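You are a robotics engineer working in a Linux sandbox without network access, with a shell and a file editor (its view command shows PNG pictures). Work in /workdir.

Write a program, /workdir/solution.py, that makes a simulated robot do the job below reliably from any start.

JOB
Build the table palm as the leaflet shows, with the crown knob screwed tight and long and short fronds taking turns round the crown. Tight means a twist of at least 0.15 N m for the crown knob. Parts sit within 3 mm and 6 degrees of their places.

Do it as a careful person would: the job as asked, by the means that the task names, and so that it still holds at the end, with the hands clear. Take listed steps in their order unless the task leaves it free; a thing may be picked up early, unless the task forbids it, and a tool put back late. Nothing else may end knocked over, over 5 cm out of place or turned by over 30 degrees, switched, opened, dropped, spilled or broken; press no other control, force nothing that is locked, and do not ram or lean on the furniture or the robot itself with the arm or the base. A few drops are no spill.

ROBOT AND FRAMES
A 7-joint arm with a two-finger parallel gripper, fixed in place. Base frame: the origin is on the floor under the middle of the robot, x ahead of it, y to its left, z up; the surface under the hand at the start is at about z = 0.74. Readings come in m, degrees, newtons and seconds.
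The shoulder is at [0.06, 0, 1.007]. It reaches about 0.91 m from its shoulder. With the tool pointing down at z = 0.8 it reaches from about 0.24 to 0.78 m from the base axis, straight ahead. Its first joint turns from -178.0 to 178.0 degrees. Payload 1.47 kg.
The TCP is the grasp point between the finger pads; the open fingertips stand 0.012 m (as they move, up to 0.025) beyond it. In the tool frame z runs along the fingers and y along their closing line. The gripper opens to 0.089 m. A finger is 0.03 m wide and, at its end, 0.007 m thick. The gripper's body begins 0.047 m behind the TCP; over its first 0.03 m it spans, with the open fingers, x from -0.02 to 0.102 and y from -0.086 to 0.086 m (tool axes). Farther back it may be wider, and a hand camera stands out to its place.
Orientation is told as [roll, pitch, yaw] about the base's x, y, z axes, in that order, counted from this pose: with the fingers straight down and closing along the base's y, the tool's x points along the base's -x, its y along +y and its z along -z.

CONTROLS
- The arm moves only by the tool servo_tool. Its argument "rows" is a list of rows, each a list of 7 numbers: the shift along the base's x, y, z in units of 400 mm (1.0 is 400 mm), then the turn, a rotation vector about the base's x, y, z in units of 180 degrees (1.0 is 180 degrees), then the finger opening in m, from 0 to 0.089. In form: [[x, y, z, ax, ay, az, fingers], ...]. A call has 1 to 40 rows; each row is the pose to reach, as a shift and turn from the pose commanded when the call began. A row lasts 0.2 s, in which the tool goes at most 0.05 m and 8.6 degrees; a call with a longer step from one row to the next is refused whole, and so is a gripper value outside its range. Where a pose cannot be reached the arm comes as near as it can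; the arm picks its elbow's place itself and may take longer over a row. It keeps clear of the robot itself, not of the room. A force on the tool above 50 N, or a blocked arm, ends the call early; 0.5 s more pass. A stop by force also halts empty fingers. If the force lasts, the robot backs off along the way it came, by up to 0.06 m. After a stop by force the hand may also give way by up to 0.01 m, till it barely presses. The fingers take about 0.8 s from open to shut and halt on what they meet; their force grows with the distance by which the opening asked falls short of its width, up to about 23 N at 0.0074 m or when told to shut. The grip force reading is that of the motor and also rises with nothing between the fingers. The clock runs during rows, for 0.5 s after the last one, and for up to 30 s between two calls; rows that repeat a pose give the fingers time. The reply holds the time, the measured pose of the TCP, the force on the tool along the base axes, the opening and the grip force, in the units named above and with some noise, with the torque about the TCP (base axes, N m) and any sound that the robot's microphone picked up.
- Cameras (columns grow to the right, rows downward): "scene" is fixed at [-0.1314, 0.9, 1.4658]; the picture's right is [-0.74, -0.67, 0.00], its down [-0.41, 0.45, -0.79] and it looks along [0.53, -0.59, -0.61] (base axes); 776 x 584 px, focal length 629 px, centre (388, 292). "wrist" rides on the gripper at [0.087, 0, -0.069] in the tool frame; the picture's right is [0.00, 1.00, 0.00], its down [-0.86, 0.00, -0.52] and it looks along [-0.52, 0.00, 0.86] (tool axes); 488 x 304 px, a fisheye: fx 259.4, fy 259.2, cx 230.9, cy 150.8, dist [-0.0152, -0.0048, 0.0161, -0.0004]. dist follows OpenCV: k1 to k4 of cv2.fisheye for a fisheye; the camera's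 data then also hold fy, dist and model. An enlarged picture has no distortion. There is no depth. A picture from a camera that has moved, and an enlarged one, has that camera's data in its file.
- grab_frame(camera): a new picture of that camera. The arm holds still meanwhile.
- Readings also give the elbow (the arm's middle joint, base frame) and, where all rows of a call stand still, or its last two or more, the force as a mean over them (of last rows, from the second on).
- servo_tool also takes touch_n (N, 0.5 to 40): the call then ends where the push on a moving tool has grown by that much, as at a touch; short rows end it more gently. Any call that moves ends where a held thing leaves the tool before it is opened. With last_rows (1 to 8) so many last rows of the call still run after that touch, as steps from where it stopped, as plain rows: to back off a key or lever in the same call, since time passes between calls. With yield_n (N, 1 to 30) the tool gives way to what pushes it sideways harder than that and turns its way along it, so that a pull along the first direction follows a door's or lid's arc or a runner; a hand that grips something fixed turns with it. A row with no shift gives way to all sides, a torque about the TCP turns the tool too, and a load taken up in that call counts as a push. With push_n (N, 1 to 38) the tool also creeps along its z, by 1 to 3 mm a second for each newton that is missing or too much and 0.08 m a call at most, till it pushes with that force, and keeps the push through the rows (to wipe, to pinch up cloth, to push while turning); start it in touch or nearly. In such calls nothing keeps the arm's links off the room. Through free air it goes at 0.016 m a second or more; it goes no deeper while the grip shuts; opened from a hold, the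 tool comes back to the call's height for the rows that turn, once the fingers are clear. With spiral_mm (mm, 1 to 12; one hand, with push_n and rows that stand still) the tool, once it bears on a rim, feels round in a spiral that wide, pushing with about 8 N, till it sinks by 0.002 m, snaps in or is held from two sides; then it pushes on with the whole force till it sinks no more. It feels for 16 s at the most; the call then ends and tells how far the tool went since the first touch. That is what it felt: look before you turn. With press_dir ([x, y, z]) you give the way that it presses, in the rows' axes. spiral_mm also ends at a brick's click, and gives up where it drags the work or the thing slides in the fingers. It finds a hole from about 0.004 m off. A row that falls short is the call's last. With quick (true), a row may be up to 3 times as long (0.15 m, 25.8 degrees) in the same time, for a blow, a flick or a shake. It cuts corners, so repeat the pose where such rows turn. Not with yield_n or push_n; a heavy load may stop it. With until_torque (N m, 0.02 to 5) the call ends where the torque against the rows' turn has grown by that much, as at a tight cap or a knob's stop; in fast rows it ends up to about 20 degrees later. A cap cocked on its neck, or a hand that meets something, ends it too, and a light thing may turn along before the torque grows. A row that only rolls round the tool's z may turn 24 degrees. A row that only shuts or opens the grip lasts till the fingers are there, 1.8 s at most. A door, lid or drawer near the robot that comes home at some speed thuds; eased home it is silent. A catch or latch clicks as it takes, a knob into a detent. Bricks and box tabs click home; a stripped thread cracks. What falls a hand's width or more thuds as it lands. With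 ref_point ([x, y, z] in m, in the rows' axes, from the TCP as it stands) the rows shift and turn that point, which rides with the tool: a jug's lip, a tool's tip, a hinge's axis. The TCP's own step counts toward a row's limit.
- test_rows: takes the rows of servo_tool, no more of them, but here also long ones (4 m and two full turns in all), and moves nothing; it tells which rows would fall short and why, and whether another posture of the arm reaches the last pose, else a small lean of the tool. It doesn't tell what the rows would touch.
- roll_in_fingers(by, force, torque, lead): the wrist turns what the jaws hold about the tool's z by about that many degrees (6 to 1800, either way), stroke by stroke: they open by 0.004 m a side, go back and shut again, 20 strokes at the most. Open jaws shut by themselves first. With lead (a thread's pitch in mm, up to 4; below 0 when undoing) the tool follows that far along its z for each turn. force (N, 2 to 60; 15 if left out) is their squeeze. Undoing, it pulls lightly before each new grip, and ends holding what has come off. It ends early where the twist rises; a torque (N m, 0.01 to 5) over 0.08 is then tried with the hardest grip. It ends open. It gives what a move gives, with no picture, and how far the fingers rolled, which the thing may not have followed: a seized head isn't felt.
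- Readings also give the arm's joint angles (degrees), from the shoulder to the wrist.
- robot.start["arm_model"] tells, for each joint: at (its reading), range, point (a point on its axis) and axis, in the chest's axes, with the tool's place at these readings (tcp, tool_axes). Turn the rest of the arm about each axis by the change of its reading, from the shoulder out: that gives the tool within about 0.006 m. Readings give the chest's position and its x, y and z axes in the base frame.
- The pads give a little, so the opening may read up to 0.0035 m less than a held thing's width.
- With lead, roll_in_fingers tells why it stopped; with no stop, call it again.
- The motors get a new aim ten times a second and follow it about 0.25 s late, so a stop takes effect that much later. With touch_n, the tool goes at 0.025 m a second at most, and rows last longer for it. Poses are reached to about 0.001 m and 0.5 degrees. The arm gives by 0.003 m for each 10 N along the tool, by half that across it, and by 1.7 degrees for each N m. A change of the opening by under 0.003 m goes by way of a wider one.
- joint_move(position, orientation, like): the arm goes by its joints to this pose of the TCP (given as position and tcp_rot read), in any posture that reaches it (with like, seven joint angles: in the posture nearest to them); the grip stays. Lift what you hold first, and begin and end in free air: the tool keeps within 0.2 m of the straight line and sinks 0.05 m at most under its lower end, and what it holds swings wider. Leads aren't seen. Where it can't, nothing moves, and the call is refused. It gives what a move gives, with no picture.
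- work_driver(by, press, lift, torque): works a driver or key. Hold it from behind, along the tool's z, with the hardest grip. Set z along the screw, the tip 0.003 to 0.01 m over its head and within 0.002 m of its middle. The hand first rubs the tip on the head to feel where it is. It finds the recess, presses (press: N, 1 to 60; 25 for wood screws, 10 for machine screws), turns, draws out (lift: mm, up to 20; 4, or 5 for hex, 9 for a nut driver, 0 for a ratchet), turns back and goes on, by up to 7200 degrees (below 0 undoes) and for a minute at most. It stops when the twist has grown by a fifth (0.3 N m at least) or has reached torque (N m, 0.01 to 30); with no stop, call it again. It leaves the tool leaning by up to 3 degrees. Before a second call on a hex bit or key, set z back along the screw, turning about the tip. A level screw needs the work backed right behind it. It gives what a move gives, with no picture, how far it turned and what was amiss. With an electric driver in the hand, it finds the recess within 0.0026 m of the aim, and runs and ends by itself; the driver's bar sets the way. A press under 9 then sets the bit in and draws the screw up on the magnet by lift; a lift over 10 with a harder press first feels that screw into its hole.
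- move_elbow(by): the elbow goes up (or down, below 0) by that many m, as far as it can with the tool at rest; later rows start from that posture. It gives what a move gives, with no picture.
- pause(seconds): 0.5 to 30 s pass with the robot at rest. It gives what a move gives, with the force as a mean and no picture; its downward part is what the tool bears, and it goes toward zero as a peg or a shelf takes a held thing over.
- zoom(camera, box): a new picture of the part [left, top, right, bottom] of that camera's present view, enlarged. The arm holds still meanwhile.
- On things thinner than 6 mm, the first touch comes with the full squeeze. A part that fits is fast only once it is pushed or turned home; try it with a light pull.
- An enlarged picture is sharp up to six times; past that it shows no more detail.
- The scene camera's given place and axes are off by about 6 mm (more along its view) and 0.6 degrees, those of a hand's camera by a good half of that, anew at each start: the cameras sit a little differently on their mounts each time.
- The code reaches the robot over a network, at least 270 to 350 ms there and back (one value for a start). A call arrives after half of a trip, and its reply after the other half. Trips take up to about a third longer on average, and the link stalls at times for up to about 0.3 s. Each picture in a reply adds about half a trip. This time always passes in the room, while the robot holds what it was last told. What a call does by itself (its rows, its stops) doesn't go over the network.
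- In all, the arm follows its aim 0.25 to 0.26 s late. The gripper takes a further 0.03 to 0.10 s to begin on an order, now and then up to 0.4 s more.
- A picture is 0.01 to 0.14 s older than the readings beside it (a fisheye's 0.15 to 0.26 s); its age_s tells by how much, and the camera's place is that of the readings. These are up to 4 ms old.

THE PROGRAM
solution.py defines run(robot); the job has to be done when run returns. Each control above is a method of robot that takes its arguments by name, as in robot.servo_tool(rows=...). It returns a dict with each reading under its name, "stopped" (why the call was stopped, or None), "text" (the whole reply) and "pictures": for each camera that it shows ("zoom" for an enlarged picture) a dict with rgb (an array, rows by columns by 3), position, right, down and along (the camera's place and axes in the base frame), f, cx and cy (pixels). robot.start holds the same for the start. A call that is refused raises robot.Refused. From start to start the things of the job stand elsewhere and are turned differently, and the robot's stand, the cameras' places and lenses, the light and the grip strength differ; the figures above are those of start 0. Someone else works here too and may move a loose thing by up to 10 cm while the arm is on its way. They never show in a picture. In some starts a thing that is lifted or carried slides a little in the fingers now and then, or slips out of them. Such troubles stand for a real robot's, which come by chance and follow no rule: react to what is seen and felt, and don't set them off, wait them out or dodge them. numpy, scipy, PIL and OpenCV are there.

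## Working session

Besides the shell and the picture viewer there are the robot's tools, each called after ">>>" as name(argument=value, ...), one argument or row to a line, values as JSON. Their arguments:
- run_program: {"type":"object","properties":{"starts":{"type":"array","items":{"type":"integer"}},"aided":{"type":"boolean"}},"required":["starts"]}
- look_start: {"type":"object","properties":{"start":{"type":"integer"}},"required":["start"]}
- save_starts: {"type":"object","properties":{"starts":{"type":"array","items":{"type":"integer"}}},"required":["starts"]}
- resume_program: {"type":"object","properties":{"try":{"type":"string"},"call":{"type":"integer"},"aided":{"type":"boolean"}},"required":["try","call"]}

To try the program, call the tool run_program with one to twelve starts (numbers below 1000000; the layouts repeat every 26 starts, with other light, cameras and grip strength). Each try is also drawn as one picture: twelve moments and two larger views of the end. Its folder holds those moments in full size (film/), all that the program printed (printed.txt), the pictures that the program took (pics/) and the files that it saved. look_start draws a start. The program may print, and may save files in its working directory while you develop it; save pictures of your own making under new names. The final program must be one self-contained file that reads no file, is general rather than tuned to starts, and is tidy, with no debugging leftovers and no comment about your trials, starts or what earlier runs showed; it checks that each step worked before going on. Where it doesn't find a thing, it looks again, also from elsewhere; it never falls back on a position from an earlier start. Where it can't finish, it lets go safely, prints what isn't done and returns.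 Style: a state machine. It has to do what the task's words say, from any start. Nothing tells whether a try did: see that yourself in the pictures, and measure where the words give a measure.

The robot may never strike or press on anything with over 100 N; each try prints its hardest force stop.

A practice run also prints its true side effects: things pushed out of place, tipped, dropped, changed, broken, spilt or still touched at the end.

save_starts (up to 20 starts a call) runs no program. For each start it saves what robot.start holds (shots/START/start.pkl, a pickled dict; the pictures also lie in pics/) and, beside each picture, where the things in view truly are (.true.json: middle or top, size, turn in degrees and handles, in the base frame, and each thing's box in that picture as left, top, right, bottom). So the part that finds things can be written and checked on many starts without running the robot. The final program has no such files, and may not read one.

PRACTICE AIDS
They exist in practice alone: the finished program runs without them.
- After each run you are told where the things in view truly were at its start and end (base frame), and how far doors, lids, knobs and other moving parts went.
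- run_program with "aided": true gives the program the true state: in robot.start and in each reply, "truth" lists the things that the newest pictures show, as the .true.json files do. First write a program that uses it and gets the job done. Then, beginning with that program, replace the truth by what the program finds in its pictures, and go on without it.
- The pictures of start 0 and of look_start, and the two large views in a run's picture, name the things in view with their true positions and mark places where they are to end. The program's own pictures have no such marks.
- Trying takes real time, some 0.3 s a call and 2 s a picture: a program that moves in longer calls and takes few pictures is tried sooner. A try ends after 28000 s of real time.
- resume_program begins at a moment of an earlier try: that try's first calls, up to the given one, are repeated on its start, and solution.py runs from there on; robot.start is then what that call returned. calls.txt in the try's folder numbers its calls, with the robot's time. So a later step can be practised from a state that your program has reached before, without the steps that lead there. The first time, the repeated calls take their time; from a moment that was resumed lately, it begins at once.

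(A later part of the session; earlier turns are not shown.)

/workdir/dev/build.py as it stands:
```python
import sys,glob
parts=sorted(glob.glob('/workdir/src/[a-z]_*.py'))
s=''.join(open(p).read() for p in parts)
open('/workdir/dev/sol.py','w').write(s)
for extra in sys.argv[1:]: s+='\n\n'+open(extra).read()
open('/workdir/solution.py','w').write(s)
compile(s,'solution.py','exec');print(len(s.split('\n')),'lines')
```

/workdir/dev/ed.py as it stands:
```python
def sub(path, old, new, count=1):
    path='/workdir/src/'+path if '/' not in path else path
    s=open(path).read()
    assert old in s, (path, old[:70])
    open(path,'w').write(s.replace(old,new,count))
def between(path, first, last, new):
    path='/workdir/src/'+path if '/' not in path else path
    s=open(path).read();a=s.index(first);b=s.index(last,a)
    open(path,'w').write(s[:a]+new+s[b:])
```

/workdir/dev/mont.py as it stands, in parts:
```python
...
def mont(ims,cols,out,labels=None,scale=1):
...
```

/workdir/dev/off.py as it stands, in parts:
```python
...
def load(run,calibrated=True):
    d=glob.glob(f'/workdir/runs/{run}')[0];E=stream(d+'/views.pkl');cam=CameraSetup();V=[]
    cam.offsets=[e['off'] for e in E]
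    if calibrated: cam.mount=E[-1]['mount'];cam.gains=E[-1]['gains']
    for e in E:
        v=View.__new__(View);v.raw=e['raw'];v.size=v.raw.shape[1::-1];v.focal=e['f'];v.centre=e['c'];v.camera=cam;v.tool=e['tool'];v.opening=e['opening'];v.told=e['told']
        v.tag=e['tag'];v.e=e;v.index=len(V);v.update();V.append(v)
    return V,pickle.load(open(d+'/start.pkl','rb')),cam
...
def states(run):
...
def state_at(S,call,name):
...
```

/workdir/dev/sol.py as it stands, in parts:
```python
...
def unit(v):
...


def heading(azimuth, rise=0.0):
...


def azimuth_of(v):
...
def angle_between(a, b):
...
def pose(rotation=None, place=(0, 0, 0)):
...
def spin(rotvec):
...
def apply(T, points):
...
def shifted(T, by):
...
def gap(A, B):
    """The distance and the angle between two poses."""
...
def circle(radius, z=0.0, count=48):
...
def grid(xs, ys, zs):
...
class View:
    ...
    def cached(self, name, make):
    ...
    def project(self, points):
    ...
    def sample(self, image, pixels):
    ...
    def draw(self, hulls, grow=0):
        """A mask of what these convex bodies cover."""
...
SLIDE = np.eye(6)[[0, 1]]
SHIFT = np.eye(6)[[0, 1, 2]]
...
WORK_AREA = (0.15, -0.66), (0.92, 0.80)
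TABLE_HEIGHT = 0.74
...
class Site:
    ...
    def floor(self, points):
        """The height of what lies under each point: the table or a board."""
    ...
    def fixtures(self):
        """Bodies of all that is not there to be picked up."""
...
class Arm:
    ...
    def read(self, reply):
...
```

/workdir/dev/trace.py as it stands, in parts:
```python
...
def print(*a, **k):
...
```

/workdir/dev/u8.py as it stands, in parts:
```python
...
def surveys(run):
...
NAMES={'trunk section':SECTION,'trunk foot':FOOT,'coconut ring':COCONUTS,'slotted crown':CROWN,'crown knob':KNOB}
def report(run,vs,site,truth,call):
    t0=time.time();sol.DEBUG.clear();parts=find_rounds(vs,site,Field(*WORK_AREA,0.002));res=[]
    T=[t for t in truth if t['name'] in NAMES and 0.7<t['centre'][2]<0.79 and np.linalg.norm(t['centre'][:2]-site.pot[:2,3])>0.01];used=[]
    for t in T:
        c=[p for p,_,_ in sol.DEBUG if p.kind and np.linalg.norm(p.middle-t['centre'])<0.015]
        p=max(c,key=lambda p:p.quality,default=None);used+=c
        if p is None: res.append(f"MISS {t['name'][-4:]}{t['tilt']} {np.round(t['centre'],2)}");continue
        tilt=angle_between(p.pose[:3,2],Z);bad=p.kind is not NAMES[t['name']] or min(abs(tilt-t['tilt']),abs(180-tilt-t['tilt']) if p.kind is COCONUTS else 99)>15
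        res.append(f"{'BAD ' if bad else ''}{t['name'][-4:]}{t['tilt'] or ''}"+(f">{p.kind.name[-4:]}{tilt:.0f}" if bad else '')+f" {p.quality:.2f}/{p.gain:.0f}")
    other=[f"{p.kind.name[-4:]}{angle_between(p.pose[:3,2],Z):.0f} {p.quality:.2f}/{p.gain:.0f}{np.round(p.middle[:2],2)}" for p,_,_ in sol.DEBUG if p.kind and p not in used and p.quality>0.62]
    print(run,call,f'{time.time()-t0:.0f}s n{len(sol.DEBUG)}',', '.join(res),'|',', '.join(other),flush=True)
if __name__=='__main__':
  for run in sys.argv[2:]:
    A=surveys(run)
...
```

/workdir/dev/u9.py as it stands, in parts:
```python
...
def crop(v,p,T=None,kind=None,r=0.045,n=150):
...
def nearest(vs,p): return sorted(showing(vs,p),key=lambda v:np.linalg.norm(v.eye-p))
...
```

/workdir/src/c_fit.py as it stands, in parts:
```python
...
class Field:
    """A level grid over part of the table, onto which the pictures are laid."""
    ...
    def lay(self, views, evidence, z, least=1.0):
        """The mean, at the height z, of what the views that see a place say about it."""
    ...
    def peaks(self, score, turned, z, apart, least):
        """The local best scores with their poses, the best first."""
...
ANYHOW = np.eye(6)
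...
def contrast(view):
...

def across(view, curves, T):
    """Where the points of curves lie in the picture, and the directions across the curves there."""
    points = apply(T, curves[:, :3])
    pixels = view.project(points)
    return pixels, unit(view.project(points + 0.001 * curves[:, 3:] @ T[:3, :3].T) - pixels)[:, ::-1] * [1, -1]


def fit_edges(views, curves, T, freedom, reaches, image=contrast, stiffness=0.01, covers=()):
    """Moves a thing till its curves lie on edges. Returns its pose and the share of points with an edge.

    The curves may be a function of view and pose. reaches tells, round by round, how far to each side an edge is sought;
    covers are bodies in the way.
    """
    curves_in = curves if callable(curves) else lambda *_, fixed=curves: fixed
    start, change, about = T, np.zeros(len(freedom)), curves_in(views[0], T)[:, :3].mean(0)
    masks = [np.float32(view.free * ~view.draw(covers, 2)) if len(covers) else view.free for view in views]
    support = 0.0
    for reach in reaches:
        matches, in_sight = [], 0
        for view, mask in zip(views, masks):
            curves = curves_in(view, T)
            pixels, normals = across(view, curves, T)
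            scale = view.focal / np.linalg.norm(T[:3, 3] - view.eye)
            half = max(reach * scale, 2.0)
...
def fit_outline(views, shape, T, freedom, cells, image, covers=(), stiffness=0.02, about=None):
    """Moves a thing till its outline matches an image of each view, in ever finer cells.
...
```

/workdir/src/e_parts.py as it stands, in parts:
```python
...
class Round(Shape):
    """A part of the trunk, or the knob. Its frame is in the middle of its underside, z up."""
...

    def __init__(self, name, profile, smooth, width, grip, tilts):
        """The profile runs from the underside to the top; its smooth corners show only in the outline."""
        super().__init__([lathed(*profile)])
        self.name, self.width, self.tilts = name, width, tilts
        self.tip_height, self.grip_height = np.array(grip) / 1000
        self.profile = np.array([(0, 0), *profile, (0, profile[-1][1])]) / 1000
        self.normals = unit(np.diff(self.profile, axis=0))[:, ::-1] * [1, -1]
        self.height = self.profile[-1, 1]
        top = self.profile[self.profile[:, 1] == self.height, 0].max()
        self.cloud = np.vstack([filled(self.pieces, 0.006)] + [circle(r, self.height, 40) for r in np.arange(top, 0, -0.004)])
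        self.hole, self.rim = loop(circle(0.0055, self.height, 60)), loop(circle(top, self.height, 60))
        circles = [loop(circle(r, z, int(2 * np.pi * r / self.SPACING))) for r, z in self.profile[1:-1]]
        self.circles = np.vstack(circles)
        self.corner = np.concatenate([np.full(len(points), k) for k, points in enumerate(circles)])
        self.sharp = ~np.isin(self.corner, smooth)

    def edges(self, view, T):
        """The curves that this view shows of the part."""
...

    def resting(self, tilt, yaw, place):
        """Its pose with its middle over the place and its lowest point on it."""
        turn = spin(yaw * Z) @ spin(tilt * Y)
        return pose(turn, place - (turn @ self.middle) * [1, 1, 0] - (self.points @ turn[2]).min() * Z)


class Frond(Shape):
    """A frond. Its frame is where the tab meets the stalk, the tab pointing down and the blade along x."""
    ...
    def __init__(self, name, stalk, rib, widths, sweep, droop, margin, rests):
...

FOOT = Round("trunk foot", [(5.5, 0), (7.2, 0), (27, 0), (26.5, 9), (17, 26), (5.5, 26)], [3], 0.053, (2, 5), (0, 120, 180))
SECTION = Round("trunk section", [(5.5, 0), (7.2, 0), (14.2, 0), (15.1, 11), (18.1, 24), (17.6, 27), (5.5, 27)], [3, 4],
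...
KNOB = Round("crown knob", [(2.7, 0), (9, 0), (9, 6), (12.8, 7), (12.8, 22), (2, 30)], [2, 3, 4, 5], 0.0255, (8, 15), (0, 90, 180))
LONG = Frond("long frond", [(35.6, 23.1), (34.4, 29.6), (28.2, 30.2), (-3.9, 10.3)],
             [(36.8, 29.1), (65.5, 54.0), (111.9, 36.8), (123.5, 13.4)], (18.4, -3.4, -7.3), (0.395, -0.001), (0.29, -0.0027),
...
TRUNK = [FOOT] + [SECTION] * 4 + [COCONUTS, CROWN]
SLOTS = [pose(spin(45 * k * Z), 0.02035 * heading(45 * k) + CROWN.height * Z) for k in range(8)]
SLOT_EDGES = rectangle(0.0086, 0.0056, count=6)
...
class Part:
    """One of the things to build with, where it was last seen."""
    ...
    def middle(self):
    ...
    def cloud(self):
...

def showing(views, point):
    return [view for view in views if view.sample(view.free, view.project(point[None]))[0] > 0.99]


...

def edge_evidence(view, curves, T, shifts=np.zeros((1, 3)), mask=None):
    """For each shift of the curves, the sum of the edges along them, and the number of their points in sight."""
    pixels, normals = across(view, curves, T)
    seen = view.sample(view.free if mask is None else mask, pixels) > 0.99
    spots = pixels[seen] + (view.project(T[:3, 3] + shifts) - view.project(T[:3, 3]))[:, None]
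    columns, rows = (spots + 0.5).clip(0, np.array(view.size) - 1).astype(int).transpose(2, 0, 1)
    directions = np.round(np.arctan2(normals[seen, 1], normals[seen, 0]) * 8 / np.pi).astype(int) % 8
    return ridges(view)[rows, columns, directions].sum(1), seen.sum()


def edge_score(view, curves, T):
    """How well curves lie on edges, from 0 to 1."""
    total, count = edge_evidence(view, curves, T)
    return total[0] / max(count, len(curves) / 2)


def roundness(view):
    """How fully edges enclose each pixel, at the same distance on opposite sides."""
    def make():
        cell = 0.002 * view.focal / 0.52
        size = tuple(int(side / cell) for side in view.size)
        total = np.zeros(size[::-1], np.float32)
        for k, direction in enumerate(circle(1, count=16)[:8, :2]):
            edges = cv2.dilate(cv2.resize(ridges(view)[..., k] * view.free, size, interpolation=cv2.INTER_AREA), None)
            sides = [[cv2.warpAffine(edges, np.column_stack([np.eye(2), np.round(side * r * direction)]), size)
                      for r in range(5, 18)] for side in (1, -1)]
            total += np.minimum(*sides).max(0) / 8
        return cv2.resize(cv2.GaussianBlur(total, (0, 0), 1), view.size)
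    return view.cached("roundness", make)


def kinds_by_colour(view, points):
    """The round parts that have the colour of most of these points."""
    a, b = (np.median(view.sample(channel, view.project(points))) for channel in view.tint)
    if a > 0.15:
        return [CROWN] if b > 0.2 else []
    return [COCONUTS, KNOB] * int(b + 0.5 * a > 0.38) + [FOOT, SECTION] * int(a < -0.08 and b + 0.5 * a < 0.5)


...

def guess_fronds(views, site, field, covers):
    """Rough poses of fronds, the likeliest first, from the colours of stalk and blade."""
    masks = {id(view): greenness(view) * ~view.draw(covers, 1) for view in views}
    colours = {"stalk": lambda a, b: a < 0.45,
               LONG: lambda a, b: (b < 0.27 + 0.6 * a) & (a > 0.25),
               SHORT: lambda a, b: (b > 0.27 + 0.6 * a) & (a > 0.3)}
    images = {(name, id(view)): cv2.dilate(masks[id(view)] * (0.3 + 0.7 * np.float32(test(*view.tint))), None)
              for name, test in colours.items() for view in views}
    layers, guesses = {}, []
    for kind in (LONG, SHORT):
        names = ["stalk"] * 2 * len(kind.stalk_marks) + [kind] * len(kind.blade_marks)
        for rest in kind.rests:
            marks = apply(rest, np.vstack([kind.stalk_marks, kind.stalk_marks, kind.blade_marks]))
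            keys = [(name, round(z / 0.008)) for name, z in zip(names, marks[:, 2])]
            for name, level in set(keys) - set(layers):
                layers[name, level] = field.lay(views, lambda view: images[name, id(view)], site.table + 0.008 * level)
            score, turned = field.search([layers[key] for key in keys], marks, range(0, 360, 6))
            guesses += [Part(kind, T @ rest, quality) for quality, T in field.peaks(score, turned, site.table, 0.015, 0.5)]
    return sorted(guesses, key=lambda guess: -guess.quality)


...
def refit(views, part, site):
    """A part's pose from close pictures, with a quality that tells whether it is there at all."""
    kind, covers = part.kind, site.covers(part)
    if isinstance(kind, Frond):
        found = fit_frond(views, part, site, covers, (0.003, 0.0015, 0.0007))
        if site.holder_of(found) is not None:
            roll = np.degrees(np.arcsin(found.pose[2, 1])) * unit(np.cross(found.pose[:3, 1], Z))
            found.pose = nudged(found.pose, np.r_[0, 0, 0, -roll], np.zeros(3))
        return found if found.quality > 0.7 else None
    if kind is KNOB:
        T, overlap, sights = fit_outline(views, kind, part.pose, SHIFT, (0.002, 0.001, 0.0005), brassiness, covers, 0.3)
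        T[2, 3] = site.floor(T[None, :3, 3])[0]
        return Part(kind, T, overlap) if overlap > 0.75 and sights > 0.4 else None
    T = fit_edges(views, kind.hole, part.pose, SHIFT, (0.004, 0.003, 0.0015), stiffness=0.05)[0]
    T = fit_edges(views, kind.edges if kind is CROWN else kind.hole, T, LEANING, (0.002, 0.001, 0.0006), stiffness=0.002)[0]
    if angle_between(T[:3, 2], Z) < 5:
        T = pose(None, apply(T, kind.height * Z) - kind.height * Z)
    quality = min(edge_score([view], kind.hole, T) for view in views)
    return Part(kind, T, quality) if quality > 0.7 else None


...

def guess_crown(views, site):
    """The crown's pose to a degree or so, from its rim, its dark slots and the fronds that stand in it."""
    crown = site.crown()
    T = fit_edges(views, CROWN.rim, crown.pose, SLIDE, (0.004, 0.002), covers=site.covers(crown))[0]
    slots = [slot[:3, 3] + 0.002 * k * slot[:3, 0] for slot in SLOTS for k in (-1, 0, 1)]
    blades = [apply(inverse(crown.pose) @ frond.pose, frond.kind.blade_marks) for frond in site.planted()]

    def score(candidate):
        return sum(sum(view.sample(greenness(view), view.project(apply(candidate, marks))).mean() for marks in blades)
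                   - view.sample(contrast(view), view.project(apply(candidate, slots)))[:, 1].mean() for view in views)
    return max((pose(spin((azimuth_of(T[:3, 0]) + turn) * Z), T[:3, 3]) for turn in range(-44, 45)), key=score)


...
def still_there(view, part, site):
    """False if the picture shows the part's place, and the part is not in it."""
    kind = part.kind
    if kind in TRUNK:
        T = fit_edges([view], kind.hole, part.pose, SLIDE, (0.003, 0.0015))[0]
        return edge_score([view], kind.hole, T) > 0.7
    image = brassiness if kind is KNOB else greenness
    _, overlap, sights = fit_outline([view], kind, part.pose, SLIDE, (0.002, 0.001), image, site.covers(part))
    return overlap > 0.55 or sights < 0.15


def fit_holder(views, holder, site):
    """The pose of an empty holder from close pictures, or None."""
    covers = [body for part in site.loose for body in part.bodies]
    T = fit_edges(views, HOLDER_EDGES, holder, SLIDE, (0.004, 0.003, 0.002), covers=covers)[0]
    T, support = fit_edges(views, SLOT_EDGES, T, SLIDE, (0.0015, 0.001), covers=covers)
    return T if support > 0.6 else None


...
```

View /workdir/dev/o.png

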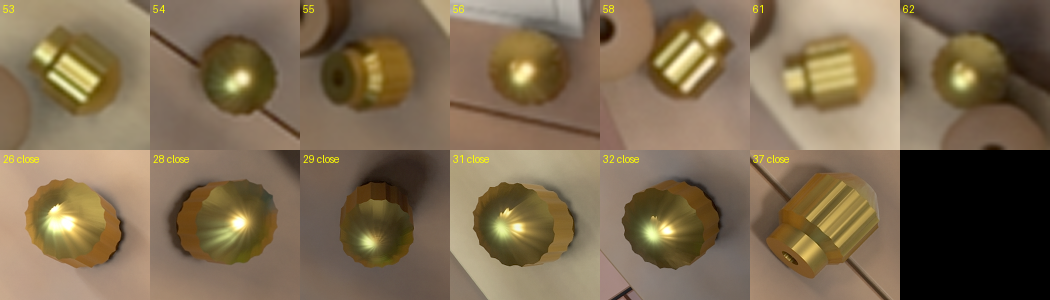

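```bash
cd /workdir; export OMP_NUM_THREADS=1; python - <<'E'
import sys;sys.path.insert(0,'dev')
from ed import *
f='src/e_parts.py'
sub(f,'def __init__(self, name, profile, smooth, width, grip, tilts):','def __init__(self, name, profile, smooth, width, grip, tilts, tints):')
sub(f,'self.name, self.width, self.tilts = name, width, tilts','self.name, self.width, self.tilts, self.tints = name, width, tilts, tints')
sub(f,'''    def resting(self, tilt, yaw, place):''','''    def colour_share(self, view, points):
        """The share of the points that show the part's colour."""
        tints = np.column_stack([view.sample(channel, view.project(points)) for channel in view.tint])
        return ((tints > self.tints[0]) & (tints < self.tints[1])).all(1).mean()

    def resting(self, tilt, yaw, place):''')
between(f,'FOOT = Round(','LONG = Frond(','''BROWN, YELLOW = ((-0.45, 0.2), (-0.16, 0.6)), ((-0.35, 0.55), (-0.08, 1.2))
GREEN, BRASS = ((0.15, 0.2), (0.55, 0.95)), ((-0.55, 0.5), (0.1, 1.8))
FOOT = Round("trunk foot", [(5.5, 0), (7.2, 0), (27, 0), (26.5, 9), (17, 26), (5.5, 26)], [3],
             0.053, (2, 5), (0, 120, 180), BROWN)
SECTION = Round("trunk section", [(5.5, 0), (7.2, 0), (14.2, 0), (15.1, 11), (18.1, 24), (17.6, 27), (5.5, 27)], [3, 4],
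                0.036, (9, 26), (0, 82, 180), BROWN)
COCONUTS = Round("coconut ring", [(5.5, 0), (16, 0), (22, 2), (25.5, 8), (22, 14), (16, 16), (5.5, 16)], [2, 3, 4],
                 0.048, (2, 7), (0, 90), YELLOW)
CROWN = Round("crown", [(5.5, 0), (26, 0), (29, 5), (29, 22), (5.5, 22)], [], 0.058, (5, 14), (0, 90, 180), GREEN)
KNOB = Round("crown knob", [(2.7, 0), (9, 0), (9, 6), (12.8, 7), (12.8, 22), (2, 30)], [2, 3, 4, 5],
             0.0255, (8, 15), (0, 90), BRASS)
''')
sub(f,'SLOTS = [','ROUNDS = [FOOT, SECTION, COCONUTS, CROWN, KNOB]\nSLOTS = [')
sub(f,'for r in range(5, 18)]','for r in range(3, 18)]')
between(f,'def kinds_by_colour(','def guess_fronds(','''def slots_up(views, T):
    """The crown's pose, turned over if the face that is best in sight shows slots where it should not, or none where it should."""
    view = max(views, key=lambda view: abs(unit(view.eye - T[:3, 3]) @ T[:3, 2]))
    facing = unit(view.eye - T[:3, 3]) @ T[:3, 2]
    ring = apply(T, circle(SLOTS[0][0, 3], CROWN.height * (facing > 0), 64))
    slotted = abs(np.fft.rfft(view.sample(contrast(view), view.project(ring))[:, 1])[8]) > 2.0
    return T if abs(facing) < 0.15 or slotted == (facing > 0) else T @ pose(spin(180 * X), CROWN.height * Z)


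def fit_round(views, kind, T, covers):
    """Refines the pose of a round part. Returns the part, and how much of the pictures it explains."""
    if kind is KNOB:
        T, overlap, sights = fit_outline(views, kind, T, ANYHOW, (0.003, 0.0015, 0.0007), brassiness, covers, 0.1)
        return Part(kind, T, overlap * min(sights / 0.4, 1)), 150 * (overlap - 0.6)
    T = fit_edges(views, kind.edges, T, ANYHOW, (0.003, 0.002, 0.001), stiffness=0.1, covers=covers)[0]
    if kind is CROWN:
        T = fit_edges(views, kind.edges, slots_up(views, T), ANYHOW, (0.002, 0.001), stiffness=0.1, covers=covers)[0]
    near, core = grid(*[(-0.0005, 0, 0.0005)] * 2, [0]), apply(T, 0.8 * kind.cloud[::5] + 0.2 * kind.middle)
    total = count = 0.0
    for view in views:
        sums, seen = edge_evidence(view, kind.edges(view, T), T, near, open_to(view, covers))
        total += sums.max() * min(kind.colour_share(view, core) / 0.6, 1)
        count += seen
    quality = total / max(count, 0.4 * len(kind.edges(views[0], T)) * len(views))
    return Part(kind, T, quality), (total - 0.45 * count) / len(views)


def guess_rests(views, kind, places, tilts, reach, covers):
    """The likeliest poses of a round part within reach of the places, from the edges alone."""
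    if kind is KNOB:
        return [kind.resting(tilt, yaw, places[0]) for tilt, yaw in [(0, 0)] + [(90, yaw) for yaw in range(0, 360, 60)]]
    steps, masks, guesses = np.linspace(-reach, reach, 15), [open_to(view, covers) for view in views], []
    shifts = grid(steps, steps, [0])
    for tilt, place in itertools.product(tilts, places):
        best, most = None, -np.inf
        for yaw in range(0, 360, 12) if tilt % 180 else (0,):
            T, gain = kind.resting(tilt, yaw, place), 0
            for view, mask in zip(views, masks):
                total, count = edge_evidence(view, kind.edges(view, T)[::2], T, shifts, mask)
                gain = gain + cv2.dilate(np.float32(total - 0.45 * count).reshape(len(steps), -1), np.ones((2, 2)))
            if gain.max() > most:
                best, most = shifted(T, shifts[gain.argmax()]), gain.max()
        guesses.append((most * (1 if tilt in kind.tilts else 0.9), best))
    return [T for _, T in sorted(guesses, key=lambda guess: -guess[0])[:3]]


def identify(views, site, place, reach, covers, leaning=()):
    """The round part near the place that explains most of the pictures, or None. It may also lean at these tilts."""
    floors = sorted(set(site.floor(place + circle(0.015, count=8))), reverse=True)
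    places, fits = [np.r_[place[:2], floor] for floor in floors], []
    for kind in ROUNDS:
        if np.mean([kind.colour_share(view, place + circle(0.009, count=16)) for view in views]) > 0.4:
            tilts = [*kind.tilts, *(tilt for tilt in leaning if np.abs(np.subtract(kind.tilts, tilt)).min() > 10)]
            fits += [fit_round(views, kind, T, covers) for T in guess_rests(views, kind, places, tilts, reach, covers)]
    DEBUG.append((fits, place))
    part, _ = max(fits, key=lambda fit: fit[1], default=(None, 0))
    return part if part is not None and part.quality > 0.8 else None


def find_rounds(views, site, field):
    """The round parts that lie on the table, whichever way up."""
    covers, level, parts = site.fixtures(), site.table + 0.018, []
    score = field.lay(views, lambda view: roundness(view) * open_to(view, covers), level)
    for _, T in field.peaks(score, None, level, 0.016, 0.75):
        place = T[:3, 3]
        if all(np.linalg.norm((part.middle - place)[:2]) > 0.45 * part.kind.width + 0.005 for part in parts):
            seeing = sorted(showing(views, place), key=lambda view: np.linalg.norm(view.eye - place))[:3]
            part = identify(seeing, site, place, 0.012, covers) if seeing else None
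            if part is not None and all(gap(part.pose, other.pose)[0] > 0.02 for other in parts):
                parts.append(part)
    return parts


DEBUG = []


''')
sub('src/c_fit.py','''def across(view''','''def open_to(view, covers, grow=1):
    """1 where neither the hand nor one of these bodies is in the way."""
    return view.free * ~view.draw(covers, grow) if len(covers) else view.free


def across(view''')
sub('src/c_fit.py','masks = [np.float32(view.free * ~view.draw(covers, 2)) if len(covers) else view.free for view in views]','masks = [open_to(view, covers, 2) for view in views]')
E
python dev/build.py; python - <<'E'
s=open('/workdir/dev/u8.py').read()
a=s.index('def report');b=s.index("if __name__")
s=s[:a]+'''def report(run,vs,site,truth,call):
    t0=time.time();sol.DEBUG.clear();parts=find_rounds(vs,site,Field(*WORK_AREA,0.002));res=[]
    T=[t for t in truth if t['name'] in NAMES and 0.7<t['centre'][2]<0.79 and np.linalg.norm(t['centre'][:2]-site.pot[:2,3])>0.01];used=[];qs=[]
    for t in T:
        c=[p for p in parts if np.linalg.norm(p.middle-t['centre'])<0.015]
        p=max(c,key=lambda p:p.quality,default=None);used+=c
        if p is None: res.append(f"MISS {t['name'][-4:]}{t['tilt']} {np.round(t['centre'],2)} {[round(f[0].quality,2) for F,pl in sol.DEBUG if np.linalg.norm(pl-t['centre'])<0.02 for f in F]}");continue
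        tilt=angle_between(p.pose[:3,2],Z);bad=p.kind is not NAMES[t['name']] or min(abs(tilt-t['tilt']),abs(180-tilt-t['tilt']) if p.kind is COCONUTS else 99)>15
        qs.append(p.quality)
        if bad: res.append(f"BAD {t['name'][-4:]}{t['tilt']}>{p.kind.name[-4:]}{tilt:.0f} {p.quality:.2f}")
    other=[f"{p.kind.name[-4:]}{angle_between(p.pose[:3,2],Z):.0f} {p.quality:.2f}{np.round(p.middle[:2],2)}" for p in parts if p not in used]
    print(run,call,f'{time.time()-t0:.0f}s n{sum(len(F)>0 for F,_ in sol.DEBUG)}/{len(sol.DEBUG)} T{len(T)} q{min(qs,default=0):.2f}',', '.join(res),'|',', '.join(other[:6]),flush=True)
'''+s[b:]
open('/workdir/dev/u8.py','w').write(s)
E
(python dev/u8.py -1 018_start52 018_start53 018_start54 018_start55 > /tmp/a.txt &  python dev/u8.py -1 018_start56 018_start58 018_start61 018_start62 > /tmp/b.txt; wait); cat /tmp/a.txt /tmp/b.txt
```

```text
2356 lines
018_start52 311 29s n17/168 T7 q0.84 BAD tion23>tion0 0.97, BAD tion81>foot119 0.84, MISS rown0 [0.35 0.27 0.75] [] | 
018_start53 407 32s n22/218 T7 q0.94  | knob90 0.86[0.54 0.35]
018_start54 333 28s n21/149 T7 q0.88 BAD foot59>tion78 0.91, BAD tion81>tion2 0.88, MISS tion81 [0.69 0.24 0.76] [] | knob2 0.92[0.33 0.1 ], foot120 0.84[0.44 0.7 ], foot121 0.81[0.29 0.7 ]
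018_start55 317 28s n22/212 T6 q0.92  | knob88 0.86[0.35 0.49]
018_start56 328 34s n24/132 T7 q0.90 MISS rown90 [0.56 0.44 0.77] [np.float64(0.77), np.float64(0.7), np.float64(0.68)] | knob1 0.93[0.59 0.22]
018_start58 392 28s n16/181 T7 q0.91 MISS tion81 [0.31 0.61 0.76] [np.float64(0.69), np.float64(0.62), np.float64(0.58), np.float64(0.78), np.float64(0.89), np.float64(0.75)] | knob90 0.84[0.29 0.49]
018_start61 369 33s n24/196 T7 q0.88  | knob90 0.82[0.41 0.49]
018_start62 327 30s n23/175 T7 q0.91  | knob3 0.88[0.51 0.34]
```

```bash
cd /workdir; export OMP_NUM_THREADS=1; cat > dev/u13.py <<'E'
import sys;sys.path.insert(0,'/workdir/dev')
from u9 import *
for s,p in ((52,(0.35,0.27)),(56,(0.56,0.44)),(54,(0.44,0.7))):
    vs,site,truth,call=surveys(f'018_start{s}')[-1];p=np.r_[p,0.758]
    t=min(truth,key=lambda t:np.linalg.norm(p-t['centre']))
    if s!=54: p[:2]=t['centre'][:2]
    field=Field(p-0.03,p+0.03,0.002);score=field.lay(vs,lambda v:roundness(v)*open_to(v,site.fixtures()),p[2])
    print(s,t['name'],[(round(q,2),((T[:3,3]-p)*1000).round()[:2]) for q,T in field.peaks(score,None,p[2],0.016,0.5)])
    for v in nearest(vs,p)[:3]: print('  ',[np.percentile(v.sample(c,v.project(p+circle(0.011,count=40))),[10,50,90]).round(2) for c in v.tint])
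E
python dev/u13.py
```

```text
52 slotted crown [(1.0, array([ 8., 20.])), (0.99, array([-18.,  -8.]))]
   [array([0.3 , 0.3 , 0.31]), array([0.46, 0.47, 0.48])]
   [array([0.36, 0.37, 0.38]), array([0.44, 0.45, 0.46])]
   [array([0.  , 0.36, 0.37]), array([0.  , 0.57, 0.59])]
56 slotted crown [(1.0, array([2., 2.]))]
   [array([0.16, 0.35, 0.43]), array([0.48, 0.6 , 0.66])]
   [array([0.16, 0.31, 0.44]), array([0.52, 0.66, 0.76])]
54 slotted crown [(0.99, array([-2., -2.])), (0.95, array([20.,  0.])), (0.95, array([-28.,  -2.]))]
   [array([-0.44, -0.25, -0.04]), array([0.04, 0.3 , 0.61])]
```

```bash
cd /workdir; export OMP_NUM_THREADS=1; python - <<'E'
import sys;sys.path.insert(0,'dev')
from ed import *
f='src/e_parts.py'
sub(f,'abs(facing) < 0.15 or','abs(facing) < 0.4 or')
sub(f,'''    part, _ = max(fits, key=lambda fit: fit[1], default=(None, 0))
    return part if part is not None and part.quality > 0.8 else None
''','''    return max((fit for fit in fits if fit[0].quality > 0.78), key=lambda fit: fit[1], default=[None])[0]
''')
sub(f,'''    score = field.lay(views, lambda view: roundness(view) * open_to(view, covers), level)
    for _, T in field.peaks(score, None, level, 0.016, 0.75):
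''','''    masks = {id(view): open_to(view, covers) for view in views}
    colours = [field.lay(views, lambda view: coloured(view, tints) * masks[id(view)], level) for tints in (BROWN, GREEN, BRASS)]
    patches = [cv2.GaussianBlur(cv2.morphologyEx(colour, cv2.MORPH_CLOSE, np.ones((7, 7))), (0, 0), 4) for colour in colours]
    for _, T in field.peaks(field.lay(views, roundness, level) * np.max(patches, axis=0), None, level, 0.016, 0.4)[:60]:
''')
sub(f,'''        tints = np.column_stack([view.sample(channel, view.project(points)) for channel in view.tint])
        return ((tints > self.tints[0]) & (tints < self.tints[1])).all(1).mean()
''','''        return view.sample(coloured(view, self.tints), view.project(points)).mean()
''')
sub(f,'''def showing(''','''def coloured(view, tints):
    """1 where the tint lies between these two."""
    return view.cached(tints, lambda: cv2.inRange(cv2.merge(view.tint), *tints) / np.float32(255))


def showing(''')
E
python dev/build.py; (python dev/u8.py -1 018_start5{2,3,4,5} 017_start{27,28,29,37} > /tmp/a.txt &  python dev/u8.py -1 018_start{56,58,61,62} 017_start{30,31,32,35} > /tmp/b.txt; wait); cat /tmp/a.txt /tmp/b.txt | sed 's/np.float64//g'
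```

```text
2361 lines
018_start52 311 68s n59/59 T7 q0.84 BAD tion23>tion2 0.96, BAD tion81>foot120 0.84 | 
018_start53 407 57s n60/60 T7 q0.95  | knob90 0.86[0.54 0.35]
018_start54 333 61s n60/60 T7 q0.91 BAD foot59>tion78 0.91, MISS tion81 [0.41 0.3  0.76] [], MISS tion81 [0.69 0.24 0.76] [] | knob2 0.92[0.33 0.1 ], foot122 0.80[ 0.82 -0.46]
018_start55 317 60s n60/60 T6 q0.94 MISS ring90 [0.65 0.68 0.76] [] | knob88 0.86[0.35 0.49], tion78 0.80[0.68 0.74]
017_start27 689 65s n60/60 T2 q0.95  | foot118 0.79[0.72 0.75], knob0 0.89[0.38 0.31], foot117 0.81[0.33 0.73], foot113 0.79[ 0.78 -0.  ], foot114 0.80[ 0.78 -0.08]
017_start28 1113 60s n59/60 T0 q0.00  | foot113 0.89[0.36 0.71], foot120 0.84[ 0.83 -0.34]
017_start29 1192 53s n57/60 T0 q0.00  | foot114 0.84[0.77 0.12], foot114 0.79[0.78 0.27], tion82 0.86[0.43 0.77], foot118 0.85[ 0.8  -0.09], foot114 0.83[ 0.78 -0.03], foot114 0.79[ 0.78 -0.07]
017_start37 765 57s n59/60 T0 q0.00  | foot114 0.89[0.36 0.71], knob92 0.87[0.57 0.46]
018_start56 328 68s n58/58 T7 q0.90  | foot116 0.83[0.43 0.66], foot122 0.80[ 0.82 -0.5 ], foot122 0.80[ 0.82 -0.46], knob2 0.93[0.59 0.22]
018_start58 392 49s n59/59 T7 q0.78 BAD tion81>tion0 0.78 | knob90 0.84[0.29 0.49]
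018_start61 369 64s n60/60 T7 q0.88  | knob87 0.82[0.41 0.49]
018_start62 327 61s n60/60 T7 q0.91  | 
017_start30 582 62s n59/59 T1 q0.96  | knob1 0.90[0.47 0.29], foot122 0.79[ 0.82 -0.5 ], foot122 0.80[ 0.82 -0.46]
017_start31 58 63s n60/60 T7 q0.91  | foot114 0.91[0.36 0.71], knob1 0.90[0.32 0.4 ], foot120 0.86[ 0.83 -0.35], foot120 0.83[ 0.83 -0.29], tion83 0.81[0.68 0.19]
017_start32 1255 61s n58/59 T0 q0.00  | foot120 0.86[ 0.88 -0.2 ], foot119 0.86[ 0.88 -0.23], foot117 0.79[0.88 0.01]
017_start35 817 55s n59/60 T0 q0.00  | 
```

```bash
cd /workdir; export OMP_NUM_THREADS=1; python - <<'E'
import sys;sys.path.insert(0,'dev')
from ed import *
f='src/e_parts.py'
between(f,'    masks = {id(view): open_to(view, covers) for view in views}\n    colours = [','        place = T[:3, 3]\n        if all(np.linalg','''    score = field.lay(views, lambda view: roundness(view) * open_to(view, covers), level)
    for _, T in field.peaks(cv2.GaussianBlur(score, (0, 0), 2), None, level, 0.016, 0.7):
''')
sub(f,'for r in range(3, 18)]','for r in range(4, 18)]')
E
python dev/build.py; cat > dev/u10.py <<'E'
import sys;sys.path.insert(0,'/workdir/dev')
from u9 import *
rows=[]
for run in sys.argv[2:]:
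    vs,site,truth,call=surveys(run)[-1];report(run,vs,site,truth,call)
    T=[t for t in truth if t['name'] in NAMES and 0.7<t['centre'][2]<0.79]
    for F,place in sol.DEBUG:
        for p,g in F:
            if p.quality<0.7 or p.kind is KNOB: continue
            t=next((t for t in T if np.linalg.norm(p.middle-t['centre'])<0.02),None)
            ok=t and NAMES[t['name']] is p.kind and abs(angle_between(p.pose[:3,2],Z)-t['tilt'])<12 and np.linalg.norm(p.middle-t['centre'])<0.004
            rows.append((run,p.kind.name,p.pose,'ok' if ok else 'near' if t else 'false',[v.index for v in nearest(vs,place)[:3]],p.quality))
pickle.dump(rows,open(sys.argv[1],'wb'))
E
(python dev/u10.py /tmp/ra.pkl 018_start5{2,3,4,5} 017_start{27,29,37} > /tmp/a.txt &  python dev/u10.py /tmp/rb.pkl 018_start{56,58,61,62} 017_start{31,32,35} > /tmp/b.txt; wait); cat /tmp/a.txt /tmp/b.txt | sed 's/np.float64//g'
```

```text
2359 lines
018_start52 311 21s n14/129 T7 q0.85 BAD tion23>tion3 0.97, BAD tion81>foot121 0.85 | 
018_start53 407 24s n18/180 T7 q0.94  | knob91 0.86[0.54 0.35]
018_start54 333 23s n19/122 T7 q0.88 BAD foot59>tion78 0.91, BAD tion81>tion2 0.88, MISS tion81 [0.69 0.24 0.76] [] | knob3 0.92[0.33 0.1 ]
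018_start55 317 18s n13/160 T6 q0.95 MISS tion180 [0.35 0.52 0.75] [] | knob88 0.85[0.35 0.49]
017_start27 689 15s n10/150 T2 q0.95  | knob1 0.88[0.38 0.31], foot118 0.80[0.72 0.75]
017_start29 1192 12s n9/148 T0 q0.00  | foot114 0.85[0.77 0.12]
017_start37 765 21s n14/112 T0 q0.00  | knob92 0.87[0.57 0.46], foot114 0.90[0.36 0.71]
018_start56 328 23s n20/111 T7 q0.90  | knob2 0.93[0.59 0.22], foot116 0.90[0.44 0.66]
018_start58 392 20s n13/151 T7 q0.86 BAD tion81>tion0 0.86 | knob90 0.84[0.29 0.49]
018_start61 369 22s n15/146 T7 q0.88  | knob90 0.82[0.41 0.49]
018_start62 327 20s n15/126 T7 q0.92  | knob3 0.88[0.51 0.34], foot120 0.79[0.66 0.72]
017_start31 58 24s n20/115 T7 q0.92 MISS ring0 [0.34 0.59 0.75] [] | knob1 0.90[0.32 0.4 ], ring91 0.79[0.34 0.57], foot114 0.91[0.36 0.71]
017_start32 1255 9s n5/129 T0 q0.00  | 
017_start35 817 13s n9/130 T0 q0.00  | 
```

```bash
cd /workdir; export OMP_NUM_THREADS=1; cat > dev/u14.py <<'E'
import sys;sys.path.insert(0,'/workdir/dev')
from u9 import *
R=pickle.load(open('/tmp/ra.pkl','rb'))+pickle.load(open('/tmp/rb.pkl','rb'))
def mk(sat,ortho,floor,thin):
    def ridges(view):
        def make():
            width = max(0.0005 * view.focal / (view.eye[2] - TABLE_HEIGHT), 1.0)
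            image = cv2.GaussianBlur(contrast(view), (0, 0), 0.6 * width)
            gx, gy = (cv2.Sobel(image, cv2.CV_32F, *order, scale=width / 4) for order in ((1, 0), (0, 1)))
            xx, xy, yy = (cv2.transform(product, np.ones((1, 3))) for product in (gx * gx, gx * gy, gy * gy))
            slopes = [np.sqrt(np.abs(c * c * xx + 2 * c * s * xy + s * s * yy)) for c, s, _ in np.float32(circle(1, count=16)[:8])]
            fl=floor*np.median(slopes[0][::4,::4])
            return np.dstack([np.clip((slopes[k] - ortho * slopes[k - 4]-fl-(thin*cv2.GaussianBlur(slopes[k],(0,0),3*width) if thin else 0)) / sat, 0, 1) for k in range(8)])
        return view.cached(("ridges",sat,ortho,floor,thin), make)
    return ridges
variants=[(0.08,0.5,0,0),(0.15,0.5,0,0),(0.08,1,0,0),(0.08,1.5,0,0),(0.06,0.5,1,0),(0.06,0.5,0,0.7),(0.04,0.7,0,0.9),(0.04,1.2,0,0.6)]
out=[];last=None
for run,name,T,lab,idx,q in R:
    if lab=='near': continue
    if run!=last: V,st,cam=load(run);last=run
    k=KINDS[name];row=[]
    for var in variants:
        sol.ridges=mk(*var);tot=cnt=0
        for i in idx:
            s,c=edge_evidence(V[i],k.edges(V[i],T),T,grid(*[(-0.0005,0,0.0005)]*2,[0]));tot+=s.max();cnt+=c
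        row.append(tot/max(cnt,1))
    out.append((lab=='ok',*row))
out=np.array(out);ok=out[:,0]>0;print(ok.sum(),(~ok).sum())
for j,var in enumerate(variants):
    a,b=out[ok,j+1],out[~ok,j+1];print(var,np.percentile(a,[0,5,20,50]).round(2),np.percentile(b,[50,80,95,100]).round(2),'auc',(a[:,None]>b).mean().round(4))
E
python dev/u14.py
```

```text
66 23
(0.08, 0.5, 0, 0) [0.88 0.92 0.94 0.96] [0.76 0.89 0.91 0.92] auc 0.9954
(0.15, 0.5, 0, 0) [0.8  0.83 0.87 0.93] [0.7  0.86 0.89 0.91] auc 0.9282
(0.08, 1, 0, 0) [0.8  0.84 0.88 0.91] [0.63 0.83 0.88 0.88] auc 0.9717
(0.08, 1.5, 0, 0) [0.64 0.76 0.8  0.85] [0.54 0.81 0.86 0.86] auc 0.8939
(0.06, 0.5, 1, 0) [0.86 0.9  0.92 0.95] [0.72 0.88 0.9  0.91] auc 0.9842
(0.06, 0.5, 0, 0.7) [0.6  0.66 0.73 0.8 ] [0.52 0.81 0.87 0.87] auc 0.805
(0.04, 0.7, 0, 0.9) [0.46 0.54 0.61 0.72] [0.4  0.79 0.86 0.86] auc 0.7437
(0.04, 1.2, 0, 0.6) [0.52 0.59 0.66 0.75] [0.43 0.79 0.85 0.86] auc 0.7694
```

```bash
cd /workdir; export OMP_NUM_THREADS=1; python - <<'E'
import sys;sys.path.insert(0,'dev')
from ed import *
f='src/e_parts.py'
between(f,'def find_rounds(','DEBUG = []','''def find_rounds(views, site, field):
    """The round parts that lie on the table, whichever way up."""
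    def taken(place, parts):
        return any(np.linalg.norm((part.middle - place)[:2]) < 0.4 * part.kind.width + 0.006 for part in parts)

    covers, level, found, parts = site.fixtures(), site.table + 0.018, [], []
    score = cv2.GaussianBlur(field.lay(views, lambda view: roundness(view) * open_to(view, covers), level), (0, 0), 1.5)
    places = field.places(level)
    while score.max() > 0.78 and len(found) < 40:
        place = places[np.unravel_index(score.argmax(), score.shape)]
        score[np.linalg.norm(places - place, axis=2) < 0.016] = 0
        seeing = sorted(showing(views, place), key=lambda view: np.linalg.norm(view.eye - place))[:3]
        if seeing and not taken(place, [part for part in found if part.quality > 0.93]):
            found += filter(None, [identify(seeing, site, place, 0.012, covers)])
    for part in sorted(found, key=lambda part: -part.quality - 0.1 * (part.kind in (FOOT, COCONUTS))):
        if not taken(part.middle, parts):
            parts.append(part)
    return parts


''')
E
python dev/build.py;  (python dev/u8.py -1 018_start5{2,3,4,5} 017_start{27,29,37} > /tmp/a.txt &  python dev/u8.py -1 018_start{56,58,61,62} 017_start{31,32,35} > /tmp/b.txt; wait); cat /tmp/a.txt /tmp/b.txt | sed 's/np.float64//g'
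```

```text
2365 lines
018_start52 311 37s n32/260 T7 q0.85 BAD tion23>tion0 0.97, BAD tion81>foot119 0.85 | 
018_start53 407 37s n31/359 T7 q0.94  | knob91 0.86[0.54 0.35]
018_start54 333 26s n29/307 T7 q0.95 MISS foot59 [0.62 0.4  0.77] [], MISS tion81 [0.69 0.24 0.76] [] | knob3 0.92[0.33 0.1 ]
018_start55 317 31s n46/362 T6 q0.92  | knob88 0.86[0.35 0.49]
017_start27 689 16s n14/236 T2 q0.95  | knob0 0.89[0.38 0.31]
017_start29 1192 11s n9/262 T0 q0.00  | foot114 0.85[0.77 0.12]
017_start37 765 27s n29/231 T0 q0.00  | foot114 0.90[0.36 0.71], knob92 0.87[0.57 0.46]
018_start56 328 47s n41/283 T7 q0.91  | foot116 0.90[0.44 0.66], knob2 0.93[0.59 0.22]
018_start58 392 41s n39/269 T7 q0.92  | knob90 0.84[0.29 0.49]
018_start61 369 28s n33/259 T7 q0.91  | knob89 0.82[0.41 0.49]
018_start62 327 23s n27/249 T7 q0.93  | knob3 0.88[0.51 0.34]
017_start31 58 27s n38/256 T7 q0.94  | foot114 0.91[0.36 0.71], knob1 0.90[0.32 0.4 ]
017_start32 1255 12s n11/301 T0 q0.00  | 
017_start35 817 13s n16/197 T0 q0.00  | 
```

```bash
cd /workdir; export OMP_NUM_THREADS=1; python - <<'E'
import sys;sys.path.insert(0,'dev')
from ed import *
f='src/e_parts.py'
sub(f,'score.max() > 0.78','score.max() > 0.72')
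sub(f,'    DEBUG.append((fits, place))\n','')
sub(f,'DEBUG = []\n\n\n','')
between(f,'    if kind is KNOB:\n        T, overlap, sights = fit_outline(views, kind, part.pose, SHIFT','def guess_crown(','''    found = fit_round(views, kind, part.pose, covers)[0]
    if angle_between(found.pose[:3, 2], Z) < (25 if kind is KNOB else 5):
        T = kind.resting(0, 0, np.r_[found.middle[:2], site.floor(found.middle[None])])
        found.pose = (fit_outline(views, kind, T, SHIFT, (0.001, 0.0005), brassiness, covers, 0.3) if kind is KNOB else
                      fit_edges(views, kind.hole, shifted(T, (found.middle[2] - apply(T, kind.middle)[2]) * Z), SHIFT, (0.0015, 0.001)))[0]
        found.pose[2, 3] = T[2, 3] if abs(found.pose[2, 3] - T[2, 3]) < 0.003 else found.pose[2, 3]
    return found if found.quality > 0.75 else None


def on_trunk(view, part):
    """Whether the part's top shows its colour, and evenly, on either side of the rod."""
    top = apply(part.pose, part.kind.height * Z)
    arcs = [top + 0.0138 * np.array([heading(azimuth_of(top - view.eye) + side * turn) for turn in range(45, 91, 5)]) for side in (1, -1)]
    return all(part.kind.colour_share(view, arc) > 0.75 and view.sample(contrast(view), view.project(arc))[:, 1].std() < 0.17
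               for arc in arcs)


''')
between(f,'    kind = part.kind\n    if kind in TRUNK:\n        T = fit_edges([view], kind.hole, part.pose, SLIDE','def fit_holder(','''    kind, covers = part.kind, site.covers(part)
    if kind in TRUNK:
        T = fit_edges([view], kind.edges, part.pose, SLIDE, (0.003, 0.0015), covers=covers)[0]
        return gap(T, part.pose)[0] < 0.004 and judge_round([view], kind, T, covers)[0].quality > 0.75
    _, overlap, sights = fit_outline([view], kind, part.pose, SLIDE, (0.002, 0.001), brassiness if kind is KNOB else greenness, covers)
    return overlap > 0.55 or sights < 0.15


''')
between(f,'def edge_score(','def roundness(','')
between(f,'def fit_round(','def guess_rests(','''def judge_round(views, kind, T, covers):
    """The round part at this pose with its quality, and how much of the pictures it explains."""
    near, core = grid(*[(-0.0005, 0, 0.0005)] * 2, [0]), apply(T, 0.8 * kind.cloud[::5] + 0.2 * kind.middle)
    total = count = 0.0
    for view in views:
        mask = open_to(view, covers)
        sums, seen = edge_evidence(view, kind.edges(view, T), T, near, mask)
        total += sums.max() * min(kind.colour_share(view, core) / max(0.6 * view.sample(mask, view.project(core)).mean(), 0.01), 1)
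        count += seen
    return Part(kind, T, total / max(count, 0.4 * len(kind.edges(views[0], T)) * len(views))), (total - 0.45 * count) / len(views)


def fit_round(views, kind, T, covers):
    """Refines the pose of a round part, and judges it."""
    if kind is KNOB:
        T, overlap, sights = fit_outline(views, kind, T, ANYHOW, (0.003, 0.0015, 0.0007), brassiness, covers, 0.1)
        return Part(kind, T, overlap * min(sights / 0.4, 1)), 150 * (overlap - 0.6)
    T = fit_edges(views, kind.edges, T, ANYHOW, (0.003, 0.002, 0.001), stiffness=0.1, covers=covers)[0]
    if kind is CROWN:
        T = fit_edges(views, kind.edges, slots_up(views, T), ANYHOW, (0.002, 0.001), stiffness=0.1, covers=covers)[0]
    return judge_round(views, kind, T, covers)


''')
between(f,'def edge_evidence(','def roundness(','''def edge_evidence(view, curves, T, shifts, mask):
    """For each shift of the curves, the sum of the edges along them, and the number of their points in sight."""
    pixels, normals = across(view, curves, T)
    seen = view.sample(mask, pixels) > 0.99
    spots = pixels[seen] + (view.project(T[:3, 3] + shifts) - view.project(T[:3, 3]))[:, None]
    columns, rows = (spots + 0.5).clip(0, np.array(view.size) - 1).astype(int).transpose(2, 0, 1)
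    directions = np.round(np.arctan2(normals[seen, 1], normals[seen, 0]) * 8 / np.pi).astype(int) % 8
    return ridges(view)[rows, columns, directions].sum(1), seen.sum()


''')
E
python dev/build.py; cat > dev/u15.py <<'E'
import sys;sys.path.insert(0,'/workdir/dev')
from u9 import *
LEAN=range(15,180,15)
def show(tag,vs,part,site,truth):
    t0=time.time();p=identify(vs,site,part.middle,0.012,site.covers(part),LEAN)
    if p is None: print(tag,part.kind.name,'NONE');return
    part.kind,part.pose=p.kind,p.pose;r=refit(vs,part,site);t=min(truth,key=lambda t:np.linalg.norm(p.middle-t['centre']))
    if r is None: print(tag,part.kind.name,'REFIT NONE');return
    d=(r.middle-t['centre'])*1000;tilt=angle_between(r.pose[:3,2],Z)
    if r.kind is KNOB or NAMES.get(t['name']) is not r.kind or np.abs(d).max()>1.2 or min(abs(tilt-t['tilt']),abs(180-tilt-t['tilt']) if r.kind is COCONUTS else 99)>6 or r.quality<0.88:
        print(tag,r.kind.name[-7:],f"{tilt:.0f} q{r.quality:.2f}",*((t['name'][-7:],t['tilt'],d.round(1)) if r.kind is not KNOB else ()),f'{time.time()-t0:.0f}s',flush=True)
    else: print('.',end='',flush=True)
for run in sys.argv[1:]:
    V,st,cam=load(run);S=states(run)
    if run.startswith('018'):
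        site=S[-1]['site'];last=max(v.index for v in V if v.tag=='survey');close=V[last+1:]
        for vs in zip(close[::2],close[1::2]):
            part=Part(SECTION,pose(None,vs[0].e['target']+[0.003,-0.002,-0.013]));site.loose=[p for p in site.loose if isinstance(p.kind,Frond)]
            show(run,list(vs),part,site,vs[0].e['truth'])
    else:
        for k,e in enumerate(S[:-1]):
            if e['name']=='inspect' and isinstance(e['part'].kind,Round) and S[k+1]['name']=='pick':
                vs=V[e['view']:e['view']+2];show(f"{run} {e['call']}",vs,e['part'],e['site'],vs[0].e['truth'])
                v=V[e['view']+2] if e['view']+2<len(V) else None;n=S[k+1]
                if v is not None and v.tag=='pick':
                    a=still_there(v,n['part'],n['site']);q=n['part'];keep=q.pose;b=[]
                    for d in ([0.012,0,0],[0,-0.03,0],[0.06,0.02,0]): q.pose=shifted(keep,np.array(d));b.append(bool(still_there(v,q,n['site'])))
                    if not a or any(b): print(' still',e['call'],q.kind.name,a,b)
            if e['name']=='check_trunk':
                v=V[e['view']];n=S[k+1]['site'];q=n.built[-1] if len(n.built)==len(e['site'].built) else None
                if q: 
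                    a=on_trunk(v,q);b=on_trunk(v,Part(q.kind,shifted(q.pose,0.027*Z)))
                    if not a or b: print(' on_trunk',e['call'],q.kind.name,a,b)
E
(python dev/u15.py 018_start5{2,3,4,5} 017_start{27,29,37} > /tmp/a.txt &  python dev/u15.py 018_start{56,58,61,62} 017_start{31,32,35} > /tmp/b.txt; wait); cat /tmp/a.txt /tmp/b.txt
```

```text
2357 lines
018_start52 nk foot 180 q0.97 nk foot 180 [ 1.1  0.4 -1.8] 3s
018_start52 section 19 q0.91 section 23 [ 0.9  1.4 -1.5] 7s
..018_start53 section 84 q0.89 section 81 [ 0.4 -1.2 -0.5] 6s
......018_start54 trunk section NONE
018_start54 section 176 q0.90 section 180 [0.2 1.8 0.8] 3s
.018_start55 section 178 q0.86 section 180 [-0.4  0.9 -1. ] 3s
...017_start27 159 section 13 q0.89 section 0 [2.8 1.8 0.5] 3s
..017_start27 273 section 16 q0.84 section 0 [3.2 2.5 0.1] 3s
 still 273 trunk section False [False, False, False]
017_start27 370 section 14 q0.87 section 0 [2.6 2.1 0.3] 3s
..017_start29 126 section 14 q0.87 section 0 [-1.9 -0.8  0.5] 3s
017_start29 157 section 0 q0.88 section 0 [-0.  -0.1  0.5] 3s
.. still 255 coconut ring False [False, False, False]
.017_start29 317 wn knob 0 q0.96 3s
 still 317 crown knob True [True, False, True]
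....017_start37 179 section 0 q0.87 section 0 [0.1 0.7 0.6] 3s
 still 179 trunk section False [False, False, False]
017_start37 222 section 0 q0.86 section 0 [0.4 0.8 0.6] 4s
..017_start37 315 wn knob 0 q0.95 3s
 still 315 crown knob True [True, True, True]
017_start37 486 wn knob 0 q0.95 3s
 still 486 crown knob True [True, False, True]
017_start37 536 wn knob 96 q0.90 3s
 still 536 crown knob True [True, False, True]
017_start37 586 wn knob 81 q0.90 3s
 still 586 crown knob True [True, False, True]
017_start37 638 wn knob 92 q0.90 2s
 still 638 crown knob True [True, True, True]
017_start37 765 wn knob 98 q0.91 2s
 still 765 crown knob True [True, True, True]
018_start56 section 78 q0.87 section 81 [-0.9  0.7 -0.7] 3s
018_start56 section 78 q0.83 section 81 [-1.5  0.5  0.1] 3s
018_start56 trunk section NONE
..018_start58 trunk section NONE
..018_start61 trunk section NONE
....018_start62 section 178 q0.86 section 180 [-0.5  0.7 -0.5] 3s
..017_start31 88 section 0 q0.88 section 0 [0.1 0.1 1.1] 3s
017_start31 119 section 0 q0.87 section 0 [-0.1 -0.   1.1] 3s
017_start31 149 section 12 q0.82 section 0 [-1.   2.5  2.8] 3s
.. still 210 coconut ring False [False, False, False]
.017_start31 272 wn knob 0 q0.95 2s
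 still 272 crown knob True [True, True, True]
.....017_start32 283 section 0 q0.88 section 0 [0.2 0.4 0.7] 3s
. still 319 coconut ring False [False, False, False]
.017_start32 386 wn knob 0 q0.95 2s
 still 386 crown knob True [True, True, True]
.017_start35 166 section 14 q0.86 section 0 [-0.5 -2.5  0.4] 4s
017_start35 203 section 0 q0.88 section 0 [ 0.5 -0.1  0.3] 4s
017_start35 267 section 0 q0.87 section 0 [-0.   0.5  0.3] 4s
.017_start35 343 section 15 q0.86 section 0 [2.9 1.3 0.2] 4s
..017_start35 454 wn knob 0 q0.95 4s
 still 454 crown knob True [True, True, True]
```

```bash
cd /workdir; export OMP_NUM_THREADS=1; cat > dev/u16.py <<'E'
import sys;sys.path.insert(0,'/workdir/dev')
from u9 import *
ims=[];lab=[]
for s,c,dv in ((27,273,0),(27,273,1),(27,273,2),(31,149,0),(31,149,1),(31,210,2)):
    V,st,cam=load(f'017_start{s}');e=state_at(states(f'017_start{s}'),c,'inspect');v=V[e['view']+dv];k=e['part'].kind
    t=min(v.e['truth'],key=lambda t:np.linalg.norm(e['part'].middle-t['centre']));T=pose(None,t['centre']-k.middle)
    T=fit_edges([v],k.hole,T,SLIDE,(0.002,0.001))[0]
    ims.append(crop(v,np.array(t['centre']),T,k,0.032,260));lab.append(f'{s} {c} {judge_round([v],k,T,[])[0].quality:.2f}')
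for s,i in ((56,1),(56,3),(58,0)):
    V,st,cam=load(f'018_start{s}');last=max(v.index for v in V if v.tag=='survey');close=V[last+1:]
    for v in close[2*i:2*i+2]: ims.append(crop(v,v.e['target'],None,None,0.032,260));lab.append(f'{s}')
mont(ims,4,'dev/o.png',lab)
E
python dev/u16.py
```

```text
(no output)
```

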